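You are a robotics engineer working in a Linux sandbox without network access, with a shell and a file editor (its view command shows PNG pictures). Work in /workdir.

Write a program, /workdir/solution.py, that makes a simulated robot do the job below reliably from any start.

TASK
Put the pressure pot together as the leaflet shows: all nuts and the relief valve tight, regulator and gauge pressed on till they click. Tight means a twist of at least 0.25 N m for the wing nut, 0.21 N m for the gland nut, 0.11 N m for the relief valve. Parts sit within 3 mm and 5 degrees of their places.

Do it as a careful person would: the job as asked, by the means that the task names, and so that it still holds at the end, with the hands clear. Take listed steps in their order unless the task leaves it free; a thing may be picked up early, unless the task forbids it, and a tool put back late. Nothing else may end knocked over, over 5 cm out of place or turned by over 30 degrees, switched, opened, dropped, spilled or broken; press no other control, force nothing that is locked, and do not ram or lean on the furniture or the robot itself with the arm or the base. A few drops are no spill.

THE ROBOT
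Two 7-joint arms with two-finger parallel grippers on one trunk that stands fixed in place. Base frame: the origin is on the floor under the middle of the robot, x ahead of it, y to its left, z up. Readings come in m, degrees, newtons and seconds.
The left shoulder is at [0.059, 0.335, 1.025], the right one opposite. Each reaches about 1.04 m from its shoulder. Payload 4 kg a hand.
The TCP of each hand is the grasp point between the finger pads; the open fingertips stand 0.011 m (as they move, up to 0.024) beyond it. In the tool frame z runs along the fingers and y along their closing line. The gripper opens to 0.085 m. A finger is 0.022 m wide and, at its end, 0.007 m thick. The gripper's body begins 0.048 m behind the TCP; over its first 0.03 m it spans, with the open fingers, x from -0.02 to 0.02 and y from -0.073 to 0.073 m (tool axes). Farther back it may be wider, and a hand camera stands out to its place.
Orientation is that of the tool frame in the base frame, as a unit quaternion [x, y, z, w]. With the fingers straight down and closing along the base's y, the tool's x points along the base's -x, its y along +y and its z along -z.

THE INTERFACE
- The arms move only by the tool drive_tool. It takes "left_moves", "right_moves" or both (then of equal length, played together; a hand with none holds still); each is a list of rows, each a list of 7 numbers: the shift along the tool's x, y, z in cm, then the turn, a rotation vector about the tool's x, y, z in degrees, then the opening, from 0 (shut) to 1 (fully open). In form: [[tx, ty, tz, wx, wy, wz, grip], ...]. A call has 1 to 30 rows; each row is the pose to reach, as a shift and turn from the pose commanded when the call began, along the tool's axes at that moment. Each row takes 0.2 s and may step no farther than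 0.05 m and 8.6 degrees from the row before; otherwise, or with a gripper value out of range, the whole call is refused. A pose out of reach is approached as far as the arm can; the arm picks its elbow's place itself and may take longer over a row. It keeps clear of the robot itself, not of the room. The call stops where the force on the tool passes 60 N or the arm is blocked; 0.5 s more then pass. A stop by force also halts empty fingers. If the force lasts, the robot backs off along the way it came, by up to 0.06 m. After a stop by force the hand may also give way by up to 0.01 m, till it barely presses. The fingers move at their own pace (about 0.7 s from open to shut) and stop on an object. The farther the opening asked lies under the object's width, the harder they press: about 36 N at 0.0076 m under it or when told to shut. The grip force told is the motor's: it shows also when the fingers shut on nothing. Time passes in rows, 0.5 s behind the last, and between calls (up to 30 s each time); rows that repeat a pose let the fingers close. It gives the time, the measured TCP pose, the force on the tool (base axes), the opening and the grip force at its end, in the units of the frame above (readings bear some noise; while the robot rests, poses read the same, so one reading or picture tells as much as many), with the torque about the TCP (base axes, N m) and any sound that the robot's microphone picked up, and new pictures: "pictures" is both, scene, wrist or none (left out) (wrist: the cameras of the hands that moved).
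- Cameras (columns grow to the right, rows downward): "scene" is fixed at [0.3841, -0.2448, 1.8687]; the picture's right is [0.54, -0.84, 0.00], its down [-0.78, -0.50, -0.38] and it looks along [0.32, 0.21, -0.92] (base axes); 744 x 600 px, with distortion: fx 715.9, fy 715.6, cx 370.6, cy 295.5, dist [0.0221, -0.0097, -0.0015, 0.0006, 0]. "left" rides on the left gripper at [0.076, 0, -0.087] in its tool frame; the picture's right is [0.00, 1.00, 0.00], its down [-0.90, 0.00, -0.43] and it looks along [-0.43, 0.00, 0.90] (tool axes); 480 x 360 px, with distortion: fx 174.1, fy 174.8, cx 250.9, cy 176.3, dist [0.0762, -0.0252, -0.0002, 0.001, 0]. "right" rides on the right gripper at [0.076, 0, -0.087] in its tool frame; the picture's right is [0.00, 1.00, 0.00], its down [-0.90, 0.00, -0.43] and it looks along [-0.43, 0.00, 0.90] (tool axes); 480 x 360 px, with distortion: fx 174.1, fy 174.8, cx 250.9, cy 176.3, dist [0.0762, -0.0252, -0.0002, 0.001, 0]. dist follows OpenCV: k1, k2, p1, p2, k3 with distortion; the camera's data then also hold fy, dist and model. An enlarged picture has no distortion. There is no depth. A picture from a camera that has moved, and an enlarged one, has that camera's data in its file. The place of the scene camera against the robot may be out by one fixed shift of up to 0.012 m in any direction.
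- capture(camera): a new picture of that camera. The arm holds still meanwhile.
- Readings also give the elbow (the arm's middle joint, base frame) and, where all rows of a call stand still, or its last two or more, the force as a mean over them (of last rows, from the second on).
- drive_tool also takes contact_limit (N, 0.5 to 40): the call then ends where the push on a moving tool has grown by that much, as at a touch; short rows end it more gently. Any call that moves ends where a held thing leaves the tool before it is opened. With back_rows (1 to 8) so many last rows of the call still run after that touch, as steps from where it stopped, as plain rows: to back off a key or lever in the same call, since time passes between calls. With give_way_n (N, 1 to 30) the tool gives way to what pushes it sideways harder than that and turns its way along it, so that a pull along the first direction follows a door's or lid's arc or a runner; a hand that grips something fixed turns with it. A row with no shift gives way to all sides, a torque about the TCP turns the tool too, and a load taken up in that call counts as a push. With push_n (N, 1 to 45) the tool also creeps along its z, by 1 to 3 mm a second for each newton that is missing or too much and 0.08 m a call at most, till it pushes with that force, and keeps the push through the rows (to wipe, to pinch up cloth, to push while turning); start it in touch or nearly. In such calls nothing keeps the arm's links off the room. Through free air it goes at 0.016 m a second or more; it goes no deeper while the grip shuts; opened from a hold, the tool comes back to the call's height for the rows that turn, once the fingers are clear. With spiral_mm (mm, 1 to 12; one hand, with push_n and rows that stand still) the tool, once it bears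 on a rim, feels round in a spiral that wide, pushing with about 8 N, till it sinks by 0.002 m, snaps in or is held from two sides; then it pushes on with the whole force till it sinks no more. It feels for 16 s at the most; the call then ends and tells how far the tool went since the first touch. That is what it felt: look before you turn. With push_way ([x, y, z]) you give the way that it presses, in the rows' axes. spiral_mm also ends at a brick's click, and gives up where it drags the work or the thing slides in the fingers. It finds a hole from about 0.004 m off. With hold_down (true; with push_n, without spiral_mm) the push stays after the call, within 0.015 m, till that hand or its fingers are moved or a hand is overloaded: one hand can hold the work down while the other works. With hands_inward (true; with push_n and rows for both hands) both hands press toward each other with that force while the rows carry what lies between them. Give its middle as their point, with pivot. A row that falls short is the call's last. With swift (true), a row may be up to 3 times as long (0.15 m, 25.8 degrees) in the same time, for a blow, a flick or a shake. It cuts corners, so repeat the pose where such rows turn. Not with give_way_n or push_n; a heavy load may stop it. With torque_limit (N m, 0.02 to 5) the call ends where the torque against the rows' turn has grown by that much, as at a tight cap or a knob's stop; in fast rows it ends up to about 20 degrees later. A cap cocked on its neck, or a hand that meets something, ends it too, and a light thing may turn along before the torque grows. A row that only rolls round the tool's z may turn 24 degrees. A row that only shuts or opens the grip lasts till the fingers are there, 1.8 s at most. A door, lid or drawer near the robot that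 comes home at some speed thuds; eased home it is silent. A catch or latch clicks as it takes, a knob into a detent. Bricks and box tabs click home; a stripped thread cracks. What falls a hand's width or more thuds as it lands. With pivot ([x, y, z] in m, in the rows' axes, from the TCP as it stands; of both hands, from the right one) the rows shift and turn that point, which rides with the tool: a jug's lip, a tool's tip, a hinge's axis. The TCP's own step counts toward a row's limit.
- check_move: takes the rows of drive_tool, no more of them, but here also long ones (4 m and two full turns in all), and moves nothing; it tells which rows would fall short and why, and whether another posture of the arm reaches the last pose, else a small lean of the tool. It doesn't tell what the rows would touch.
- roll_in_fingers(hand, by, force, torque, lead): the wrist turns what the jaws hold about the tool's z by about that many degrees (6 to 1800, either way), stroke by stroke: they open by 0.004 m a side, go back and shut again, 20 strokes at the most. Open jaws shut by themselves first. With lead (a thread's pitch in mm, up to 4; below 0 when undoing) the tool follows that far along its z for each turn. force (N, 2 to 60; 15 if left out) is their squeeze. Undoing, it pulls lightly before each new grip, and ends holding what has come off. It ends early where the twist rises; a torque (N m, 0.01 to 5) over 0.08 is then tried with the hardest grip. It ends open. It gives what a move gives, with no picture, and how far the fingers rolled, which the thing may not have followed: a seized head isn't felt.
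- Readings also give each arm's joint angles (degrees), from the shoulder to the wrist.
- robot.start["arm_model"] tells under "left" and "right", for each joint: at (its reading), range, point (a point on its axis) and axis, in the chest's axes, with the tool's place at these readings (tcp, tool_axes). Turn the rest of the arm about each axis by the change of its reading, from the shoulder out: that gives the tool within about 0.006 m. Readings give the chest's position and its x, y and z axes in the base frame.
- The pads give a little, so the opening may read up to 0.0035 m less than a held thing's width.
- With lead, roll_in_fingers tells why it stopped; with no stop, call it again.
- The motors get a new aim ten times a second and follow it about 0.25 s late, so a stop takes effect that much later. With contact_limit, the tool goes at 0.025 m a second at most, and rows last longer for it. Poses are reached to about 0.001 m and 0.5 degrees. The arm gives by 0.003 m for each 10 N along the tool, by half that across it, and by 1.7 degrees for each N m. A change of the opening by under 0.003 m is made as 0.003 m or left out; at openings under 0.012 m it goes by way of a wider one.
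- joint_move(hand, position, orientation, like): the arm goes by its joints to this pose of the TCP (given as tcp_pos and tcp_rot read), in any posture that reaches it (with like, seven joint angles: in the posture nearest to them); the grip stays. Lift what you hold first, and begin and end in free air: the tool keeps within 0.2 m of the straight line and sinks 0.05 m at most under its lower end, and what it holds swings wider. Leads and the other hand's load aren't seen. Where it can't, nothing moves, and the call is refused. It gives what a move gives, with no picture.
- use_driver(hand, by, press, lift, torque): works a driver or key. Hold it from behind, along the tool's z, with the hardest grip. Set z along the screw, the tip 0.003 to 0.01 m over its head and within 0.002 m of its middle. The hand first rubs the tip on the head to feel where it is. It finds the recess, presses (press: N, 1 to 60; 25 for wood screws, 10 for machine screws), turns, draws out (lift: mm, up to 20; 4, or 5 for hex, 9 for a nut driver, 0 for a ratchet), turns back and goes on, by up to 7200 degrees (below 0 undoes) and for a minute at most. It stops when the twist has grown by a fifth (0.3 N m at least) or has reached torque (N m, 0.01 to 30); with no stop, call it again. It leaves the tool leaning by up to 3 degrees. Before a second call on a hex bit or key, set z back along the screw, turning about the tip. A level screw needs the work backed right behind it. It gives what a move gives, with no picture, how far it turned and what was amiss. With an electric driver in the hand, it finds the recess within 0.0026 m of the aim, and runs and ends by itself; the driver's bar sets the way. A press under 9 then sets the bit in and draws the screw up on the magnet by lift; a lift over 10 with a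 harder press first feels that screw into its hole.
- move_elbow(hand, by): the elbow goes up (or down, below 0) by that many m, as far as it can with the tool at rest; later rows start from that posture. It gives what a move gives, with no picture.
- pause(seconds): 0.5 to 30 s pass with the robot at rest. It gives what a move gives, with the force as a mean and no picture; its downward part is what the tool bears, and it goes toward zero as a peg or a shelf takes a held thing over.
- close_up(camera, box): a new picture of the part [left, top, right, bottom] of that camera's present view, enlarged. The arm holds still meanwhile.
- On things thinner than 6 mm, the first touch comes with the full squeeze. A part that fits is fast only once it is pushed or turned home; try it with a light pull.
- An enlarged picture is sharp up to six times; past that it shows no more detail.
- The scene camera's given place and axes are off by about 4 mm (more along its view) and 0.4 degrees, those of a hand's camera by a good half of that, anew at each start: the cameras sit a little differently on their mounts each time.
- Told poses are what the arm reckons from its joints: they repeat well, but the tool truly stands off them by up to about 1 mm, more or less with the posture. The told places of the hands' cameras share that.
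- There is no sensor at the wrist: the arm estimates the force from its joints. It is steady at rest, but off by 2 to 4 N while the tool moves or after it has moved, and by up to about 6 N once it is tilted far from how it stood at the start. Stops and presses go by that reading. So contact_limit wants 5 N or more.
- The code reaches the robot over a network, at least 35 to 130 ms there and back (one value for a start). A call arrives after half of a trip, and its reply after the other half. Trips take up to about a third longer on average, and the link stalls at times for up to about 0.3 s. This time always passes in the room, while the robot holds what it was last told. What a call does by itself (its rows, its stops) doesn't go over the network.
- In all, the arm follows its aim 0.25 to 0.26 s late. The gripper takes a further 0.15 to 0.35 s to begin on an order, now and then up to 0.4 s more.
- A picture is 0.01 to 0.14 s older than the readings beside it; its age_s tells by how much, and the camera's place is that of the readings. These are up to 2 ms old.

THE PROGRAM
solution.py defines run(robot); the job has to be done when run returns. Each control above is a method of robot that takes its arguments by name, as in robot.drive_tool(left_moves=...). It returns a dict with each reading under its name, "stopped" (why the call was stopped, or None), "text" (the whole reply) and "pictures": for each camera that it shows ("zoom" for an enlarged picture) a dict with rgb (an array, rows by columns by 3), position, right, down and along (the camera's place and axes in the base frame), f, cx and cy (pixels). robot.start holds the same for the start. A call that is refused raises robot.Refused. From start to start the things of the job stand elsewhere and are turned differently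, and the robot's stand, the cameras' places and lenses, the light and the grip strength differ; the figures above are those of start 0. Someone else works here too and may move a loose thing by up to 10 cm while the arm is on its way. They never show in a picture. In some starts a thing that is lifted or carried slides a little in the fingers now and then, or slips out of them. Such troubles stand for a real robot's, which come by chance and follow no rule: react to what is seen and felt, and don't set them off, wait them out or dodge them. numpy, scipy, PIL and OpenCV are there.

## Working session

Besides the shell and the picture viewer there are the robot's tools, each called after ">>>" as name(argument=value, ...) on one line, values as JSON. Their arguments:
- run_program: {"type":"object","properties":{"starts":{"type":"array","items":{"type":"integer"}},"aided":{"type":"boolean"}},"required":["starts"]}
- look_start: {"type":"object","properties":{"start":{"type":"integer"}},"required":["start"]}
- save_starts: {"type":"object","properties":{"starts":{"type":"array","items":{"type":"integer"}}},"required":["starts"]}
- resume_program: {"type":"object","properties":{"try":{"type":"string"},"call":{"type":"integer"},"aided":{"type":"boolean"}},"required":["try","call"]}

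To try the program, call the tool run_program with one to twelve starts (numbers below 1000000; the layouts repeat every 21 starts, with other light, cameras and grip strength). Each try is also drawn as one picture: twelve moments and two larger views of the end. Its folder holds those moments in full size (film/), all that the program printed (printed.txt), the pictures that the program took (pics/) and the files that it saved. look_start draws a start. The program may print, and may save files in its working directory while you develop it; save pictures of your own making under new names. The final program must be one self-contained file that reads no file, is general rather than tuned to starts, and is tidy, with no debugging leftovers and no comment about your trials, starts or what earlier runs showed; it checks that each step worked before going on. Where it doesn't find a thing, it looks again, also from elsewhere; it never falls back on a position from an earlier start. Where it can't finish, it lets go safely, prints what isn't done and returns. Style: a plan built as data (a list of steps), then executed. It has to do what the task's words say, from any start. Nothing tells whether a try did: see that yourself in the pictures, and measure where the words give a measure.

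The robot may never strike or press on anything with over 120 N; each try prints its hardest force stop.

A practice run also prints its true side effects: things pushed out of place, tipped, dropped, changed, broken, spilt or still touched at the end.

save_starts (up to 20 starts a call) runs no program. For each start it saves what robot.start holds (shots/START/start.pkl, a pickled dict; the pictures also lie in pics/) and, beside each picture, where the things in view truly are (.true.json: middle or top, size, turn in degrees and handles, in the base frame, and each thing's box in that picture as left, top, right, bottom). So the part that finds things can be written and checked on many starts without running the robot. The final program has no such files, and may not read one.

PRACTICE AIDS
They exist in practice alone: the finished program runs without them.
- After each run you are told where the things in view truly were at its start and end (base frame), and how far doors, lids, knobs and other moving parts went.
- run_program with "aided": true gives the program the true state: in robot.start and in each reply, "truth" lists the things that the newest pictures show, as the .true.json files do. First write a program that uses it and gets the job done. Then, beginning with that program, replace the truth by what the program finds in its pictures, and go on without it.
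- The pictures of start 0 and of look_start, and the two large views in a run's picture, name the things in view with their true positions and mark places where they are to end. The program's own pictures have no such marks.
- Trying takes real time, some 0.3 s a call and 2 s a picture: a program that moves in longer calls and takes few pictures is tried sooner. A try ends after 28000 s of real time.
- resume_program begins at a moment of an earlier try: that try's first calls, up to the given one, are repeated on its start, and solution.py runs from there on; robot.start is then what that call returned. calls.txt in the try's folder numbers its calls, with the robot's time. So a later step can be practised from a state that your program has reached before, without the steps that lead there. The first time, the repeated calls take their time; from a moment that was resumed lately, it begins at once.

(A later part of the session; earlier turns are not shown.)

```bash
cd /workdir && wc -l src/* dev/* && cat src/10_head.py src/20_shapes.py
```

```text
   76 src/10_head.py
  125 src/20_shapes.py
  210 src/30_vision.py
  198 src/40_hand.py
   79 dev/base.py
   32 dev/base0.py
    3 dev/build.sh
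   26 dev/dbg.py
   16 dev/lib.py
    2 dev/mk.sh
   14 dev/sheet.py
   69 dev/v0.py
   30 dev/x1.py
  880 total
"""Puts the pressure pot together as its leaflet shows."""
from dataclasses import dataclass, field

import cv2
import numpy as np
from scipy.ndimage import gaussian_filter1d, map_coordinates
from scipy.optimize import least_squares
from scipy.spatial.transform import Rotation

MM = 0.001
UP = np.array([0.0, 0.0, 1.0])
BENCH = 0.74


# ---------------------------------------------------------------- poses

def unit(v):
    v = np.asarray(v, float)
    return v / np.maximum(np.linalg.norm(v, axis=-1, keepdims=True), 1e-12)


def turn(axis, degrees):
    return Rotation.from_rotvec(np.asarray(axis, float) * degrees, degrees=True).as_matrix()


def heading(v):
    return float(np.degrees(np.arctan2(v[1], v[0])))


def toward(degrees):
    return np.array([np.cos(np.radians(degrees)), np.sin(np.radians(degrees)), 0.0])


def wrap(degrees, period=360.0):
    return (degrees + period / 2) % period - period / 2


def flat(v):
    """The length of a vector as seen from above."""
    return float(np.hypot(v[0], v[1]))


class Pose:
    """A frame: its origin p and its axes R (columns)."""

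    def __init__(self, p=(0, 0, 0), R=None):
        self.p = np.array(p, float)
        self.R = np.eye(3) if R is None else np.array(R, float)

    @staticmethod
    def upright(p, yaw=0.0):
        return Pose(p, turn(UP, yaw))

    def __matmul__(self, other):
        return Pose(self(other.p), self.R @ other.R)

    def __call__(self, points):
        return np.asarray(points, float) @ self.R.T + self.p

    def inverse(self):
        return Pose(-self.R.T @ self.p, self.R.T)

    def shifted(self, by):
        return Pose(self.p + by, self.R)

    def turned(self, R):
        return Pose(self.p, R @ self.R)

    @property
    def yaw(self):
        return heading(self.R[:, 0])

    @property
    def tilt(self):
        return float(np.degrees(np.arccos(np.clip(self.R[2, 2], -1, 1))))


# ---------------------------------------------------------------- what the parts look like
# Sizes are in mm, from the middle of a part's underside. An edge names the cue (a colour
# measure) that steps across it, whether the cue is higher (+1) or lower (-1) inside, or either
# (0), and the side of the part on which a camera sees it.

LIGHT, RED, BLUE, BRASS = range(4)
ALL, NEAR, FAR = 0, 1, -1


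def edge_rows(points, along, outward, cue, sign, side):
    n = len(points)
    return np.column_stack([points * MM, unit(along), unit(outward), np.tile([cue, sign, side], (n, 1))])


def ring(z, r, cue, sign, side=ALL, at=(0, 0), n=None):
    n = n or int(np.clip(5 * r, 24, 120))
    a = (np.arange(n) + 0.5) * 2 * np.pi / n
    out = np.column_stack([np.cos(a), np.sin(a), 0 * a])
    return edge_rows(out * r + [*at, z], np.cross(UP, out), out, cue, sign, side)


def line(a, b, outward, cue, sign, side=ALL, n=6):
    a, b = np.array(a, float), np.array(b, float)
    points = a + (b - a) * ((np.arange(n) + 0.5) / n)[:, None]
    return edge_rows(points, np.tile(b - a, (n, 1)), np.tile(outward, (n, 1)), cue, sign, side)


def drum(z0, z1, r, cue, sign, at=(0, 0)):
    """The outline of an upright cylinder."""
    return np.vstack([ring(z1, r, cue, sign, FAR, at), ring(z0, r, cue, sign, NEAR, at)])


def bore(z0, z1, r, cue, sign, at=(0, 0)):
    """The outline of what shows through a hole."""
    return np.vstack([ring(z1, r, cue, sign, NEAR, at), ring(z0, r, cue, sign, FAR, at)])


def hexagon(z0, z1, r, at):
    rows = []
    for a in range(0, 360, 60):
        p, q = (toward(b) * r + [*at, 0] for b in (a, a + 60))
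        p, q = p + 0.1 * (q - p), q + 0.1 * (p - q)
        for z, side in ((z1, FAR), (z0, NEAR)):
            rows.append(line(p + UP * z, q + UP * z, toward(a + 30), BRASS, 1, side, 5))
    return np.vstack(rows)


def wings():
    corners = [(15, 4), (19, 14), (15, 19.7), (10, 18)]
    rows = []
    for s in (1, -1):
        for (r0, z0), (r1, z1) in zip(corners, corners[1:]):
            for x in (2, -2):
                rows.append(line((x, s * r0, z0), (x, s * r1, z1), (x, 0, 0), LIGHT, 0, n=5))
    return np.vstack(rows)


@dataclass
class Shape:
    body: np.ndarray                     # edges that look the same however the part is turned
    solids: list                         # upright cylinders (x, y, r, z0, z1)
    marks: np.ndarray = None             # edges that tell how it is turned
    flanks: list = field(default_factory=list)   # (x, y, r, z0, z1, cue, sign): sides of cylinders
    period: float = 360.0

    def __post_init__(self):
        self.solids = np.array(self.solids, float).reshape(-1, 5) * MM
        self.radius = float(max(np.hypot(x, y) + r for x, y, r, _, _ in self.solids))
        self.height = float(self.solids[:, 4].max())


STUDS = [tuple(toward(a)[:2] * 83) for a in (0, 120, -120)]
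PIN, VALVE_PORT, REGULATOR_PORT, GAUGE_PORT = (-85.5, 0), (-45, 0), (24, 38), (24, -38)
PORTS = (VALVE_PORT, REGULATOR_PORT, GAUGE_PORT)
NEEDLE = toward(141)
ACROSS_NEEDLE = np.cross(UP, NEEDLE)
LID_MARKS = [ring(6, 8, RED, 1, at=PIN)] + [hexagon(6, 14, 10.4, at) for at in PORTS]
LID_SOLIDS = [(0, 0, 96, 0, 6), (0, 0, 13, 6, 25), (0, 0, 10, 25, 34), (*VALVE_PORT, 5, 14, 23.5),
              (*REGULATOR_PORT, 5.7, 14, 27), (*GAUGE_PORT, 4, 14, 27)] + [(*at, 9, 6, 14) for at in PORTS]

SHAPES = {
    "pot": Shape(
        np.vstack([ring(99.4, 96, LIGHT, 1), ring(102, 62.3, LIGHT, 0), ring(101.5, 65, LIGHT, 0)]),
        [(0, 0, 65, 0, 94), (0, 0, 96, 94, 99.4), (*PIN, 3, 100, 112.5)] + [(*at, 4, 100, 125.5) for at in STUDS],
        drum(100, 111.5, 3, RED, 1, PIN), [(*PIN, 3, 101, 111, RED, 1)]),
    "liner": Shape(
        np.vstack([ring(95, 61, LIGHT, 1), ring(95, 59, LIGHT, -1), ring(0.5, 60.5, LIGHT, 1, NEAR)]),
        [(0, 0, 60.5, 0, 95)]),
    "gasket": Shape(
        np.vstack([drum(0.3, 3.7, 76.3, RED, 1), bore(0.3, 3.7, 65.7, RED, -1)]),
        [(*(toward(a)[:2] * 71), 5.3, 0, 4) for a in range(0, 360, 10)]),
    "lid": Shape(
        np.vstack([ring(5.4, 96, LIGHT, 1), ring(33.3, 5.4, LIGHT, -1)]), LID_SOLIDS,
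        np.vstack(LID_MARKS + [ring(6, 4.5, LIGHT, -1, at=at) for at in STUDS])),
    "washer": Shape(
        np.vstack([drum(0.3, 3.7, 11, LIGHT, -1), bore(0.3, 3.7, 4.5, LIGHT, 1)]), [(0, 0, 11, 0, 4)]),
    "wing nut": Shape(
        np.vstack([ring(10.4, 4.4, LIGHT, -1, n=48), ring(10.8, 8.1, LIGHT, 0)]),
        [(0, 0, 8.5, 0, 10.4)] + [(0, y, 2.2, 4, 19) for y in (-17, -14, -11, 11, 14, 17)],
        wings(), period=180.0),
    "tube": Shape(
        np.vstack([ring(152, 3, LIGHT, -1, n=36), ring(150.5, 6, LIGHT, 0, FAR), ring(126, 8.8, LIGHT, 0),
                   ring(122, 8.8, LIGHT, 0, NEAR)]),
        [(0, 0, 5, 0, 122), (0, 0, 8.8, 122, 126), (0, 0, 6, 126, 150.5), (0, 0, 4.5, 150.5, 152)],
        flanks=[(0, 0, 6, 130, 149, LIGHT, 0), (0, 0, 5, 40, 115, LIGHT, 0)]),
    "gland nut": Shape(
        np.vstack([ring(14.8, 6.5, LIGHT, -1, n=48), drum(0.3, 14.8, 15.3, BRASS, 1)]), [(0, 0, 15.5, 0, 14.8)]),
    "valve": Shape(
        np.vstack([drum(27, 34, 7.5, RED, 1), ring(0.3, 10.1, BRASS, 1, NEAR)]),
        [(0, 0, 10, 0, 22), (0, 0, 7.5, 22, 34), (0, 0, 4, 34, 36)],
        flanks=[(0, 0, 10, 2, 21, BRASS, 1), (0, 0, 7.5, 28, 33, RED, 1)]),
    "regulator": Shape(
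        np.vstack([ring(56, 13.3, BLUE, 1, FAR), ring(38.5, 14.1, BLUE, 1, NEAR), ring(16, 15, LIGHT, -1, NEAR)]),
        [(0, 0, 11, 0, 16), (0, 0, 15, 16, 37), (0, 0, 13.5, 37, 56), (0, 0, 11, 56, 58), (0, 23, 5, 23.5, 33.5)],
        np.vstack([line((x, 17, 28.5), (x, 27, 28.5), (x, 0, 0), BRASS, -1, n=10) for x in (5.3, -5.3)]
                  + [line((-3, 28, 31), (3, 28, 31), (0, 1, 0), BRASS, -1)]),
        [(0, 0, 14, 41, 54, BLUE, 1), (0, 0, 15, 18, 35, LIGHT, -1)]),
    "gauge": Shape(
        np.vstack([ring(37, 18.1, LIGHT, 1), ring(17, 20.5, LIGHT, -1, NEAR)]),
        [(0, 0, 11, 0, 17), (0, 0, 20.5, 17, 36)],
        np.vstack([line(NEEDLE * 3 + ACROSS_NEEDLE * s * 0.45 + UP * 37, NEEDLE * 13 + ACROSS_NEEDLE * s * 0.45 + UP * 37,
                        ACROSS_NEEDLE * s, LIGHT, -1, n=14) for s in (1, -1)])),
}
```

```bash
cd /workdir && cat src/30_vision.py
```

```text
# ---------------------------------------------------------------- finding parts in pictures

class View:
    """A picture with its camera. `mount` corrects the camera's told place (shift, turn; own axes).
    `hidden(points, eye)` tells which points the hand and its load cover."""

    def __init__(self, picture, mount=np.zeros(6), hidden=None):
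        u, _, vt = np.linalg.svd(np.array([picture[k] for k in ("right", "down", "along")]))
        self.told = Pose(picture["position"], (u @ vt).T)
        self.remount(mount)
        self.f = np.array([picture["f"], picture.get("fy", picture["f"])])
        self.centre = np.array([picture["cx"], picture["cy"]])
        self.dist = picture.get("dist")
        self.hidden = hidden
        self.rgb = picture["rgb"]
        r, g, b = np.moveaxis(self.rgb.astype(np.float32), 2, 0)
        self.cues = [np.log(r + g + b + 40) / 2, (r - g) / (r + g + 30), (b - r) / (b + r + 30), (g - b) / (g + b + 30)]
        self.size = np.array(r.shape[::-1])

    def remount(self, mount):
        self.camera = self.told @ Pose(mount[:3], Rotation.from_rotvec(mount[3:]).as_matrix())
        self.eye = self.camera.p

    def project(self, points):
        q = (points - self.eye) @ self.camera.R
        xy = q[..., :2] / np.maximum(q[..., 2:], 1e-3)
        if self.dist is not None:
            k1, k2, p1, p2, _ = self.dist
            x, y = xy[..., 0], xy[..., 1]
            rr = np.minimum(x * x + y * y, 3.5)
            radial = 1 + k1 * rr + k2 * rr * rr
            xy = np.stack([x * radial + 2 * p1 * x * y + p2 * (rr + 2 * x * x),
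                           y * radial + p1 * (rr + 2 * y * y) + 2 * p2 * x * y], -1)
        return xy * self.f + self.centre

    def shows(self, points, margin=3):
        uv = self.project(points)
        return np.all((uv > margin) & (uv < self.size - 1 - margin), -1)

    def pixel(self, point):
        """The width of a pixel at that point."""
        return float((point - self.eye) @ self.camera.R[:, 2] / self.f[0])


def behind(solids, points, eye, slack):
    """Which points are covered by upright cylinders, grown by `slack`."""
    x, y, r, z0, z1 = solids.T[:, :, None]
    ray = eye - points
    rise = np.where(np.abs(ray[:, 2]) < 1e-9, 1e-9, ray[:, 2])
    a, b = (z0 - slack - points[:, 2]) / rise, (z1 + slack - points[:, 2]) / rise
    first, last = np.maximum(np.minimum(a, b), 0), np.minimum(np.maximum(a, b), 1)
    dx, dy = points[:, 0] - x, points[:, 1] - y
    t = np.clip(-(dx * ray[:, 0] + dy * ray[:, 1]) / (ray[:, 0] ** 2 + ray[:, 1] ** 2 + 1e-12), first, last)
    return np.any((first < last) & (np.hypot(dx + t * ray[:, 0], dy + t * ray[:, 1]) < r + slack), 0)


def facing_edges(shape, eye, marks=True, flanks=True):
    """The edges that a part shows to an eye, both in the part's own frame."""
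    rows = [shape.body] + ([shape.marks] if marks and shape.marks is not None else [])
    for x, y, r, z0, z1, cue, sign in shape.flanks if flanks else []:
        sight = (eye / MM - [x, y, 0]) * [1, 1, 0]
        if flat(sight) > 2 * r:
            for s in (1, -1):
                out = toward(heading(sight) + s * np.degrees(np.arccos(r / flat(sight))))
                rows.append(line(out * r + [x, y, z0], out * r + [x, y, z1], out, cue, sign, n=int(4 + (z1 - z0) / 3)))
    edges = np.vstack(rows)
    facing = np.sum(unit(eye - edges[:, :3]) * edges[:, 6:9], 1)
    edges = edges[(edges[:, 11] == ALL) | (edges[:, 11] * facing > 0)]
    return edges[~behind(shape.solids, edges[:, :3], eye, -0.7 * MM)]


def seen_edges(view, shape, pose, marks=True):
    """The edges of a part at that pose that lie in the picture and aren't covered."""
    edges = facing_edges(shape, pose.inverse()(view.eye), marks)
    points = pose(edges[:, :3])
    keep = view.shows(points)
    if view.hidden:
        keep &= ~view.hidden(points, view.eye)
    return edges[keep]


def steps_across(view, edges, pose, reach):
    """How sharply each edge's cue steps, up to `reach` pixels to both sides of where it should lie.
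    Gives the pixels, their normals, the offsets tried and the steps (edges by offsets)."""
    uv = view.project(pose(edges[:, :3]))
    along = unit(view.project(pose(edges[:, :3] + 1e-4 * edges[:, 3:6])) - uv)
    normal = along[:, ::-1] * [1, -1]
    normal *= np.sign(np.sum(normal * (view.project(pose(edges[:, :3] + 1e-4 * edges[:, 6:9])) - uv), 1))[:, None]
    offsets = np.arange(-np.ceil(reach) - 3, np.ceil(reach) + 3.1, 0.5)
    at = uv[:, None, None] + offsets[:, None, None] * normal[:, None, None] \
        + np.array([-1.5, 0, 1.5])[:, None] * along[:, None, None]
    profile = np.zeros((len(edges), len(offsets)))
    for cue in np.unique(edges[:, 9]):
        own = edges[:, 9] == cue
        profile[own] = map_coordinates(view.cues[int(cue)], [at[own, ..., 1], at[own, ..., 0]],
                                       order=1, mode="nearest").mean(2)
    step = -2 * gaussian_filter1d(profile, 1.5, axis=1, order=1)
    step = np.where(edges[:, 10:11] == 0, np.abs(step), step * edges[:, 10:11])
    return uv, normal, offsets[5:-5], step[:, 5:-5]


FAINT = 0.012        # the step per pixel of a cue below which an edge hardly counts


def scan(view, shape, middle, radius, step=None, count=1):
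    """The likeliest places of an upright part within `radius` of `middle`, as (score, position)."""
    step = step or max(view.pixel(middle + UP * shape.height), radius / 150, shape.radius / 60)
    edges = facing_edges(shape, view.eye - middle, marks=False, flanks=False)
    n, rim = int(np.ceil(radius / step)), int(shape.radius / step) + 3
    span = np.arange(-n - rim, n + rim + 1) * step
    ground = np.stack([*np.meshgrid(span, span), np.zeros((len(span),) * 2)], -1) + middle
    blur = max(0.6, 0.5 * step / view.pixel(middle))
    total, shown = np.zeros((2, 2 * n + 1, 2 * n + 1), np.float32)
    for z, cue in {(e[2], e[9]) for e in edges}:
        level = ground + UP * z
        uv = view.project(level).astype(np.float32)
        valid = view.shows(level)
        if view.hidden:
            coarse = level[::4, ::4]
            covered = view.hidden(coarse.reshape(-1, 3), view.eye).reshape(coarse.shape[:2])
            valid &= ~np.kron(covered, np.ones((4, 4), bool))[:len(span), :len(span)]
        plan = cv2.remap(cv2.GaussianBlur(view.cues[int(cue)], (0, 0), blur), uv[..., 0], uv[..., 1],
                         cv2.INTER_LINEAR, borderMode=cv2.BORDER_REPLICATE)
        gx, gy = cv2.Sobel(plan, -1, 1, 0) / -8, cv2.Sobel(plan, -1, 0, 1) / -8
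        norm = valid / np.sqrt(gx * gx + gy * gy + FAINT ** 2)
        gx, gy = gx * norm, gy * norm
        for e in edges[(edges[:, 2] == z) & (edges[:, 9] == cue)]:
            col, row = np.round(e[:2] / step).astype(int) + rim
            window = np.s_[row:row + 2 * n + 1, col:col + 2 * n + 1]
            match = gx[window] * e[6] + gy[window] * e[7]
            total += match * np.abs(match) * e[10] if e[10] else match * match - 0.15
            shown += valid[window]
    score = total / np.maximum(shown, 0.45 * max(len(edges), 1))
    found = []
    for _ in range(count):
        row, col = np.unravel_index(np.argmax(score), score.shape)
        found.append((float(score[row, col]), ground[row + rim, col + rim].copy()))
        cv2.circle(score, (int(col), int(row)), int(shape.radius / step), -1, -1)
    return found


def find_yaw(view, shape, position, slack=1.5):
    """How an upright part at that place is turned."""
    marks = Shape(shape.marks, shape.solids / MM)
    reach = np.hypot(*shape.marks[:, :2].T).max()
    best = (-1.0, 0.0)
    for yaw in np.arange(0, shape.period, np.clip(np.degrees(1.5 * view.pixel(position) / reach), 1, 3)):
        pose = Pose.upright(position, yaw)
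        edges = seen_edges(view, marks, pose)
        if len(edges) > 3:
            _, _, offsets, step = steps_across(view, edges, pose, slack)
            step = np.maximum((step * np.exp(-0.25 * (offsets / slack) ** 2)).max(1), 0)
            best = max(best, (float(np.sum(step / (step + 3 * FAINT)) / (len(edges) + 5)), yaw))
    return wrap(best[1], shape.period)


@dataclass
class Sighting:
    pose: Pose
    quality: float       # the share of the expected edges that lie where they should
    edges: int


ON_BENCH = np.array([1, 1, 0, 0, 0, 1]) * 1.0


def fit(views, shape, pose, play=ON_BENCH, axes=np.eye(3), reach=3 * MM, marks=True):
    """Refines a pose on the part's edges. `play` tells how far it may be off along and about
    `axes` (m and radians; 0 holds it)."""
    play = np.array(play, float)
    free = play > 0

    def moved(x):
        full = np.zeros(6)
        full[free] = x
        return Pose(pose.p + axes @ full[:3], Rotation.from_rotvec(axes @ full[3:]).as_matrix() @ pose.R)

    def misses(x):
        now = moved(x)
        return np.concatenate([np.sum((v.project(now(e[:, :3])) - uv) * n, 1) for v, e, uv, n, _ in found])

    x, quality, total = np.zeros(free.sum()), 0.0, 0
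    for share in (1, 0.6, 0.35, 0.2, 0.1):
        found, now = [], moved(x)
        for view in views:
            edges = seen_edges(view, shape, now, marks)
            if len(edges):
                pixels = max(2.0, share * reach / view.pixel(now(edges[0, :3])))
                uv, normal, offsets, step = steps_across(view, edges, now, pixels)
                crest = (step[:, 1:-1] >= step[:, :-2]) & (step[:, 1:-1] > step[:, 2:])
                i = 1 + np.argmax(step[:, 1:-1] * crest * np.exp(-0.5 * (offsets[1:-1] / pixels) ** 2), 1)
                k = np.arange(len(i))
                a, b, c = step[k, i - 1], step[k, i], step[k, i + 1]
                offset = offsets[i] + 0.25 * np.clip((a - c) / np.minimum(a - 2 * b + c, -1e-9), -1, 1)
                b = np.maximum(b, 0) * crest[k, i - 1]
                found.append((view, edges, uv + offset[:, None] * normal, normal, b * b / (b * b + FAINT ** 2)))
        total = sum(len(f[1]) for f in found)
        if total < 15:
            return Sighting(pose, 0.0, total)
        strength = np.concatenate([f[4] for f in found])
        spread = np.concatenate([np.full(len(f[1]), max(0.7, max(0.15 * MM, 0.3 * share * reach) / f[0].pixel(now.p)))
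                                 for f in found])
        for _ in range(3):
            weight = np.sqrt(strength / (1 + (misses(x) / spread) ** 2)) / spread * 0.4
            x = least_squares(lambda y: np.concatenate([misses(y) * weight, y / play[free]]), x,
                              x_scale=np.repeat([MM, 0.02], 3)[free], max_nfev=4).x
        quality = float(np.mean(strength * np.exp(-0.125 * (misses(x) / np.minimum(spread, 1.2)) ** 2)))
    return Sighting(moved(x), quality, total)
```

```bash
cd /workdir && cat src/40_hand.py; cat dev/x1.py; cat /tmp/x2.py; cat dev/dbg.py dev/build.sh dev/lib.py dev/sheet.py
```

```text
# ---------------------------------------------------------------- the hands

SHOULDERS = {"left": np.array([0.059, 0.335, 1.025]), "right": np.array([0.059, -0.335, 1.025])}
WRIST, ARM = 0.3095, 0.733            # from the TCP back to the wrist; from the shoulder to the wrist at most
FULL = 0.085
POINTING_DOWN = np.diag([-1.0, 1.0, -1.0])
CAMERA = Pose((0.076, 0, -0.087), [[0, -0.902, -0.431], [1, 0, 0], [0, -0.431, 0.902]])


def tool_axes(yaw, lean=0.0):
    """Fingers down, the camera trailing the heading `yaw`; with `lean` they point ahead along it."""
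    return turn(UP, yaw) @ turn((0, 1, 0), -lean) @ POINTING_DOWN


def tip_length(gap):
    """How far the fingertips stand beyond the TCP."""
    return np.sqrt(0.0568 ** 2 - (gap / 2 - 0.00535) ** 2) - 0.032


def hand_boxes(gap):
    """The hand as boxes (low corner, high corner) in the tool's frame."""
    g, t = gap / 2 / MM, tip_length(gap) / MM
    wide = 66 + g / 4.5
    side = [(-11, g, t - 38, 11, g + 7.5, t), (-11, g, t - 40, 11, g + 14, t - 6),
            (-15, g, t - 56, 15, g + 31, t - 40), (-19, 0, t - 72, 19, (g + 31 + wide) / 2, t - 56),
            (-20, 0, -95, 20, wide, t - 72)]
    boxes = side + [(x0, -y1, z0, x1, -y0, z1) for x0, y0, z0, x1, y1, z1 in side]
    boxes += [(-38, -38, -260, 38, 38, -99), (-55, -17, -122, -30, 17, -82), (64, -15, -117, 99, 15, -82),
              (35, -47, -175, 80, 47, -130)]
    return np.array(boxes).reshape(-1, 2, 3) * MM


def hand_points(gap):
    """Points all over the hand, in the tool's frame."""
    points = []
    for low, high in hand_boxes(gap):
        pitch = 0.007 if high[2] > -0.09 else 0.016
        grid = np.stack(np.meshgrid(*[np.linspace(a, b, 2 + int((b - a) / pitch)) for a, b in zip(low, high)]), -1)
        grid = grid.reshape(-1, 3)
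        points.append(grid[np.any(np.isclose(grid, low) | np.isclose(grid, high), 1)])
    return np.vstack(points)


def behind_boxes(boxes, points, eye):
    ray = eye - points
    ray = np.where(np.abs(ray) < 1e-9, 1e-9, ray)
    a, b = (boxes[:, None, 0] - points) / ray, (boxes[:, None, 1] - points) / ray
    return np.any(np.maximum(np.minimum(a, b).max(2), 0) < np.minimum(np.maximum(a, b).min(2), 1), 0)


def reach_left(side, tool):
    """How much farther the arm could stretch at this pose."""
    return ARM - np.linalg.norm(tool((0, 0, -WRIST)) - SHOULDERS[side])


def swing_and_twist(R):
    """Splits tool axes into a lean (rotation vector) and the heading before it."""
    axis = np.cross(-UP, R[:, 2])
    swing = unit(axis) * np.arctan2(np.linalg.norm(axis), -R[2, 2])
    return swing, heading(-(Rotation.from_rotvec(-swing).as_matrix() @ R)[:, 0])


def bearing(side, point):
    return heading(point - SHOULDERS[side])


def spin(side, tool):
    """The wrist's roll, 0 to 360. Its last joint ends near 0, where the camera faces the shoulder."""
    return (swing_and_twist(tool.R)[1] - bearing(side, tool((0, 0, -WRIST)))) % 360


class Trouble(Exception):
    """A step didn't go as it should."""


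class Hand:
    def __init__(self, robot, side):
        self.robot, self.side = robot, side
        self.reply = robot.start
        self.opening = FULL
        self.aim, self.landings = self.pose, 3      # where the present command brings the tool
        self.lens = robot.start["pictures"][side]
        self.mount = np.zeros(6)
        self.load = None                            # (shape, its pose in the tool's frame)

    def read(self, name):
        return np.array(self.reply[f"{self.side}_{name}"])

    @property
    def pose(self):
        return Pose(self.read("tcp_pos"), Rotation.from_quat(self.read("tcp_rot")).as_matrix())

    @property
    def gap(self):
        return float(self.read("finger_gap"))

    def call(self, control, **arguments):
        self.reply = getattr(self.robot, control)(hand=self.side, **arguments)
        self.aim, self.landings = self.pose, 0
        return self.reply

    def drive(self, poses, **options):
        """One call through these poses of the tool; True if nothing stopped it."""
        back = self.aim.inverse()
        rows = [[*(100 * step.p), *Rotation.from_matrix(step.R).as_rotvec(degrees=True), self.opening / FULL]
                for step in (back @ pose for pose in poses)]
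        self.reply = self.robot.drive_tool(**{f"{self.side}_moves": np.array(rows).tolist()}, **options)
        goal, now = poses[-1], self.pose
        miss = Rotation.from_matrix(now.R @ goal.R.T).as_rotvec()
        if self.reply["stopped"] or "push_n" in options or "give_way_n" in options:
            self.aim, self.landings = now, 0
        elif np.linalg.norm(now.p - goal.p) > 1.6 * MM or np.linalg.norm(miss) > 0.012:
            self.aim, self.landings = now, 1
        elif np.linalg.norm(goal.p - self.aim.p) > 3 * MM:
            self.landings = min(self.landings + 1, 4)
            self.aim = Pose(goal.p + (now.p - goal.p) / self.landings,
                            Rotation.from_rotvec(miss / self.landings).as_matrix() @ goal.R)
        else:
            self.aim = goal
        return not self.reply["stopped"]

    def path(self, goal, pace):
        """Poses on the straight way to `goal`, rolling the way round that the wrist allows."""
        start = self.aim
        (swing0, yaw0), (swing1, yaw1) = swing_and_twist(start.R), swing_and_twist(goal.R)
        spin0 = 180 + self.read("joint angles")[6] * (1 if self.side == "right" else -1)
        spin0 += wrap(spin(self.side, start) - spin0)
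        roll = wrap(yaw1 - yaw0)
        if abs(roll) > 12:
            roll += 360 * round((spin(self.side, goal) - spin0 - roll) / 360)
        angle = abs(roll) + np.degrees(np.linalg.norm(swing1 - swing0))
        rows = max(np.linalg.norm(goal.p - start.p) / pace, angle / 8)
        t = np.linspace(0, 1, int(np.ceil(max(rows, 1))) + 1)[1:]
        if rows > 2:
            t = np.r_[t[0] / 3, t[:-1], 1 - t[0] / 3, 1]
        return [Pose(start.p + s * (goal.p - start.p),
                     Rotation.from_rotvec(swing0 + s * (swing1 - swing0)).as_matrix() @ tool_axes(yaw0 + s * roll))
                for s in t]

    def move(self, goal, pace=0.035, **options):
        """Goes straight to `goal`, `pace` m a row; True if nothing stopped it."""
        poses = self.path(goal, pace)
        while poses:
            count = 21 if len(poses) > 21 else len(poses)
            if not self.drive(poses[:count], **options):
                return False
            poses = poses[count:]
        return True

    def shift(self, by, **options):
        return self.move(self.aim.shifted(by), **options)

    def set_fingers(self, opening):
        self.opening = float(np.clip(opening, 0, FULL))
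        self.drive([self.aim])

    def cover(self):
        """A test for what the fingers and their load now hide."""
        back, load = self.pose.inverse(), self.load
        boxes = hand_boxes(self.gap)[:10] + np.array([-1, 1])[:, None] * 1.2 * MM

        def hidden(points, eye):
            points, eye = back(points), back(eye)
            covered = behind_boxes(boxes, points, eye)
            if load:
                inside = load[1].inverse()
                covered |= behind(load[0].solids, inside(points), inside(eye), 1.5 * MM)
            return covered
        return hidden

    def glance(self):
        """A wide picture."""
        picture = self.robot.capture(camera=self.side)["pictures"][self.side]
        return View(picture, self.mount, self.cover())

    def look(self, points):
        """An enlarged picture that takes in these points."""
        camera = self.pose @ CAMERA
        return close_up(self.robot, self.side, self.lens, camera, points, self.mount, self.cover())


def close_up(robot, name, lens, camera, points, mount=np.zeros(6), hidden=None):
    q = camera.inverse()(points)
    uv = q[:, :2] / np.maximum(q[:, 2:], 0.01) * lens["f"] + [lens["cx"], lens["cy"]]
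    size = np.array(lens["rgb"].shape[1::-1])
    uv = np.clip(uv, 0, size)
    half = size / 2 * np.clip(np.max((np.ptp(uv, axis=0) + 12) / size), 1 / 6, 0.98)
    middle = np.clip((uv.min(0) + uv.max(0)) / 2, half, size - half)
    box = [int(round(c)) for c in (*(middle - half), *(middle + half))]
    return View(robot.close_up(camera=name, box=box)["pictures"]["zoom"], mount, hidden)


def outline(shape, pose, margin=0.0):
    """Points round a part, for a picture to take in."""
    around = np.array([toward(a) for a in range(0, 360, 30)])
    return pose(np.vstack([around * (r + margin) + [x, y, z] for x, y, r, z0, z1 in shape.solids for z in (z0, z1)]))

TN={'pot':'pressure pot','liner':'pot liner','gasket':'lid gasket','lid':'pot lid','tube':'pick-up tube','washer':'clamp washer','wing nut':'wing nut','gland nut':'gland nut','valve':'relief valve','regulator':'air regulator','gauge':'air gauge'}
def truth(robot,name,i=0):
    t=robot.truth[TN[name]][i]; p=np.array(t['centre']); p[2]=t['foot_top_z'][0]; yaw=t['yaw']+90
    if name=='regulator': p-=toward(yaw+90)*0.0065
    return Pose.upright(p,yaw)
def calibrate(hand,shape,pose):
    views,pix=[],[]
    top=pose.p+UP*shape.height; b=bearing(hand.side,top)
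    order=[(315,0.19,0),(315,0.075,0),(225,0.075,0),(225,0.19,0.07),(225,0.19,-0.07),(135,0.19,0),(135,0.075,0),(45,0.075,0),(45,0.19,0)]
    if hand.side=='left': order=order[::-1]
    for sp,d,off in order:
        R=tool_axes(b+sp); hand.move(Pose(top+UP*d+R[:,1]*off,R))
        v=hand.look(outline(shape,pose,0.01)); s,p=scan(v,shape,pose.p,0.012)[0]
        r=fit([v],shape,Pose(p),play=[1,1,0,0,0,0],marks=False)
        views.append(v); pix.append(v.project(r.pose.p+UP*shape.height))
    def f(x):
        res=[]
        for v,uv in zip(views,pix):
            v.remount(x[:6]); P=np.array([*x[6:],top[2]]); res+=list((v.project(P)-uv)*v.pixel(P)/(0.15*MM))
        return np.r_[res,x[:3]/0.003,x[3:6]/0.005]
    r=least_squares(f,np.r_[np.zeros(6),top[:2]],x_scale=1e-3); hand.mount=r.x[:6]
    log('cal',hand.side,repr(r.x[:6]*1000),np.round(r.fun*0.15,2))
def see(hand,name,guess,rad=0.012,play=ON_BENCH):
    sh=SHAPES[name]; v=hand.look(outline(sh,guess,0.008)); s,p=scan(v,sh,guess.p,rad)[0]
    r=fit([v],sh,Pose(p,guess.R),play=play if sh.marks is not None else play*[1,1,1,1,1,0]); log('see',name,'scan%.2f q%.2f'%(s,r.quality),ps(r.pose)); return r.pose
def inhand(hand,name,rel,play=(0.003,0.001,0.002,0.02,0.03,0)):
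    sh=SHAPES[name]; hand.load=None; T=hand.pose; v=hand.look(outline(sh,T@rel,0.004))
    r=fit([v],sh,T@rel,play=play,axes=T.R); new=T.inverse()@r.pose; hand.load=(sh,new)
    log('inhand',name,'q%.2f'%r.quality,'moved',(new.p-rel.p)*1000,Rotation.from_matrix(new.R@rel.R.T).as_rotvec(degrees=True).round(2)); return new
def grasp_pose(P,R,width,depth): return Pose(P-R[:,2]*(tip_length(width)-depth),R)
def run(robot):
    robot=Spy(robot); R=Hand(robot,'right'); L=Hand(robot,'left')
    calibrate(L,SHAPES['gauge'],truth(robot,'gauge'))
    L.move(Pose((0.35,0.45,1.05),tool_axes(180)))
    calibrate(R,SHAPES['washer'],truth(robot,'washer',2))
    # drag the pot
    pot=truth(robot,'pot'); goal=np.array([0.585,-0.015,BENCH])
    d=unit(goal-pot.p); Rh=tool_axes(heading(d))
    R.opening=0.05
    R.move(Pose(pot.p+d*0.02+UP*0.2,Rh)); pot=see(R,'pot',pot)
    R.move(Pose(pot.p+d*0.025+UP*0.105,Rh),contact_limit=8)
    R.move(Pose(goal+d*0.037+UP*0.105,Rh),pace=0.008)
    R.shift(-d*0.012); R.shift(UP*0.1); pot=see(R,'pot',Pose(goal,pot.R),0.02)
    # liner
    ln=truth(robot,'liner'); b=bearing('right',ln.p); Rg=tool_axes(b+180,-15)
    gp=lambda ln: grasp_pose(ln.p+Rg[:,1]*0.06+UP*0.089,Rg,0.002,0.007)
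    R.opening=0.03; R.move(gp(ln).shifted(UP*0.1)); ln=see(R,'liner',ln); g=gp(ln)
    R.move(g.shifted(UP*0.03)); R.move(g,contact_limit=8); R.set_fingers(0)
    rel=R.pose.inverse()@ln; rel=inhand(R,'liner',rel)
    R.shift(UP*0.02,pace=0.01); rel=inhand(R,'liner',rel); R.shift(UP*0.125,pace=0.02)
    tgt=lambda z: Pose.upright(pot.p+UP*z,ln.yaw+20)@rel.inverse()
    R.move(tgt(0.14),pace=0.025); rel=inhand(R,'liner',rel); pot=see(R,'pot',pot)
    R.move(tgt(0.108)); R.move(tgt(0.022),contact_limit=8); rel=inhand(R,'liner',rel)
    R.set_fingers(0.012); R.load=None; R.shift(UP*0.1); R.glance()
    log(robot.truth['pot liner'],robot.truth['pressure pot'])
    # gasket
    gk=truth(robot,'gasket'); Rg=tool_axes(90)
    gp=lambda gk: grasp_pose(gk.p-toward(0)*0.071+UP*0.002,Rg,0.0106,0.0015)
    R.opening=0.03; R.move(gp(gk).shifted(UP*0.2)); R.move(gp(gk).shifted(UP*0.08)); gk=see(R,'gasket',gk); g=gp(gk)
    R.move(g.shifted(UP*0.02)); R.move(g,contact_limit=8); R.set_fingers(0)
    rel=R.pose.inverse()@gk; rel=inhand(R,'gasket',rel)
    R.shift(UP*0.02,pace=0.01); rel=inhand(R,'gasket',rel); R.glance(); R.shift(UP*0.12,pace=0.02)
    tgt=lambda z: Pose.upright(pot.p+UP*z,gk.yaw+pot.yaw+30)@rel.inverse()
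    R.move(tgt(0.14),pace=0.025); rel=inhand(R,'gasket',rel); pot=see(R,'pot',pot)
    R.move(tgt(0.112)); R.move(tgt(0.101),contact_limit=6); rel=inhand(R,'gasket',rel)
    R.set_fingers(0.016); R.load=None; R.shift(UP*0.08); R.glance(); see(R,'gasket',pot.shifted(UP*0.1))
    log(robot.truth['lid gasket'],robot.truth['pressure pot'])
    R.move(Pose((0.35,-0.45,1.05),tool_axes(180)))
    # lid
    lid=truth(robot,'lid'); Rg=tool_axes(lid.yaw+180,-20)
    gp=lambda lid: grasp_pose(lid.p+UP*0.018,Rg,0.026,0.007)
    L.opening=0.036; L.move(gp(lid).shifted(UP*0.2)); L.move(gp(lid).shifted(UP*0.08)); lid=see(L,'lid',lid); g=gp(lid)
    L.move(g.shifted(UP*0.03)); L.move(g,contact_limit=8); L.set_fingers(0)
    play=(0.003,0.001,0.002,0.02,0.03,0.02)
    rel=L.pose.inverse()@lid; rel=inhand(L,'lid',rel,play)
    L.shift(UP*0.02,pace=0.01); rel=inhand(L,'lid',rel,play); L.shift(UP*0.15,pace=0.02)
    tgt=lambda z: pot.shifted(UP*z)@rel.inverse()
    L.move(tgt(0.17).shifted((0,0.12,0)),pace=0.025); pot=see(L,'pot',pot)
    L.move(tgt(0.14),pace=0.025); rel=inhand(L,'lid',rel,play)
    L.move(tgt(0.131)); L.move(tgt(0.10),contact_limit=7); rel=inhand(L,'lid',rel,play); log('lid at',ps(L.pose@rel))
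    L.set_fingers(0.036); L.load=None; L.shift(UP*0.08); L.glance(); see(L,'lid',pot.shifted(UP*0.104))
    log(robot.truth['pot lid'],robot.truth['pressure pot'])
    L.move(Pose((0.35,0.45,1.05),tool_axes(180)))

# ---- development logging
import pickle, time
np.set_printoptions(suppress=True, precision=4, linewidth=220)
LOG = open('log.txt', 'w')
def log(*a): print(*a, file=LOG, flush=True)
def ps(p): return '(%.1f %.1f %.1f) yaw %.1f tilt %.1f' % (*(p.p*1000), p.yaw, p.tilt)
class Spy:
    def __init__(s, robot):
        s.r = robot; s.start = robot.start; s.Refused = robot.Refused; s.n = 0; s.truth = {}; s.note(robot.start); s.quiet=False
    def note(s, r):
        seen = {}
        for t in r.get('truth', []) or []: seen.setdefault(t['name'], []).append(t)
        s.truth.update(seen)
    def __getattr__(s, name):
        def f(**k):
            r = getattr(s.r, name)(**k); s.n += 1; s.note(r)
            h = k.get('hand') or ('left' if 'left_moves' in k else 'right' if 'right_moves' in k else None)
            if h:
                R = Rotation.from_quat(r[h+'_tcp_rot']).as_matrix(); sw, yw = swing_and_twist(R)
                opts = {a: (round(b,3) if isinstance(b,float) else b) for a, b in k.items() if not a.endswith('_moves') and a != 'hand'}
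                extra = ' | '.join(l for l in r['text'].split('\n') if not l.startswith(('t:', 'left_', 'right_', 'chest', 'right joints allow', 'left joints allow')))
                log('  #%d t%.0f %s %s%s' % (s.n, r['t'], h[0], name if name != 'drive_tool' else 'n%d' % len(k[h+'_moves']), opts or ''), np.round(np.array(r[h+'_tcp_pos'])*1000, 1), 'yaw%.1f ln%.1f' % (yw, np.degrees(np.linalg.norm(sw))),
                    'F', np.array(r[h+'_contact_force']), 'M', np.array(r[h+'_moment']), 'gap%.1f/%.0f' % (r[h+'_finger_gap']*1000, r[h+'_grasp_force']), 'q3,4,7', np.round(r[h+'_joint angles'])[[2,3,6]], extra)
            return r
        return f
#!/bin/bash
# usage: dev/build.sh [extra files...]  -> solution.py = src + extras
cd /workdir; cat src/*.py "$@" > solution.py; python3 -m py_compile solution.py
import glob,json,pickle,sys,time
for _f in sorted(glob.glob('/workdir/src/*.py')): exec(compile(open(_f).read(),_f,'exec'))
np.set_printoptions(suppress=True, precision=4, linewidth=200)
def loadpic(path):
    p=json.load(open(path+'.json')); p['rgb']=cv2.imread(path+'.png')[...,::-1].copy(); return p
def overlay(view,shape,pose,text='',k=1,im=None,marks=True):
    if im is None: im=cv2.resize(np.ascontiguousarray(view.rgb[...,::-1]),None,fx=k,fy=k,interpolation=cv2.INTER_CUBIC)
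    e=seen_edges(view,shape,pose,marks)
    for u in view.project(pose(e[:,:3])): cv2.circle(im,tuple(int(round(((c+0.5)*k-0.5)*16)) for c in u),12,(255,0,255),-1,cv2.LINE_AA,4)
    cv2.putText(im,text,(4,16),0,0.5,(0,255,255),1)
    return im
def sheet(ims,cols,W=480,path='/tmp/a.png'):
    ims=[cv2.resize(i,(W,W*3//4),interpolation=cv2.INTER_AREA) for i in ims]
    while len(ims)%cols: ims.append(np.zeros_like(ims[0]))
    cv2.imwrite(path,np.vstack([np.hstack(ims[i:i+cols]) for i in range(0,len(ims),cols)]))
def ps(p): return '(%.1f %.1f %.1f) yaw %.1f tilt %.1f'%(*(p.p*1000),p.yaw,p.tilt)
import sys,glob,cv2,numpy as np,os
run=sys.argv[1]
run=sorted(glob.glob('/workdir/runs/*'))[int(run)] if run.startswith('-') else glob.glob('/workdir/runs/%03d_*'%int(run))[0]
pat=sys.argv[2]; cols=int(sys.argv[3]); 
f=sorted(x for x in glob.glob(run+'/pics/*'+pat+'*.png'))
if len(sys.argv)>4 and sys.argv[4]!='all':
    sel=sys.argv[4]
    f=eval('f['+sel+']') if ':' in sel else [f[int(i)] for i in sel.split(',')]
W=int(sys.argv[5]) if len(sys.argv)>5 else 480; H=W*3//4
ims=[]
for x in f:
    im=cv2.resize(cv2.imread(x),(W,H),interpolation=cv2.INTER_AREA); cv2.putText(im,os.path.basename(x)[:-4],(4,16),0,0.5,(0,255,255),1); ims.append(im)
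while len(ims)%cols: ims.append(np.zeros_like(ims[0]))
cv2.imwrite('/tmp/a.png',np.vstack([np.hstack(ims[i:i+cols]) for i in range(0,len(ims),cols)])); print(run,len(f),cv2.imread(f[0]).shape)
```

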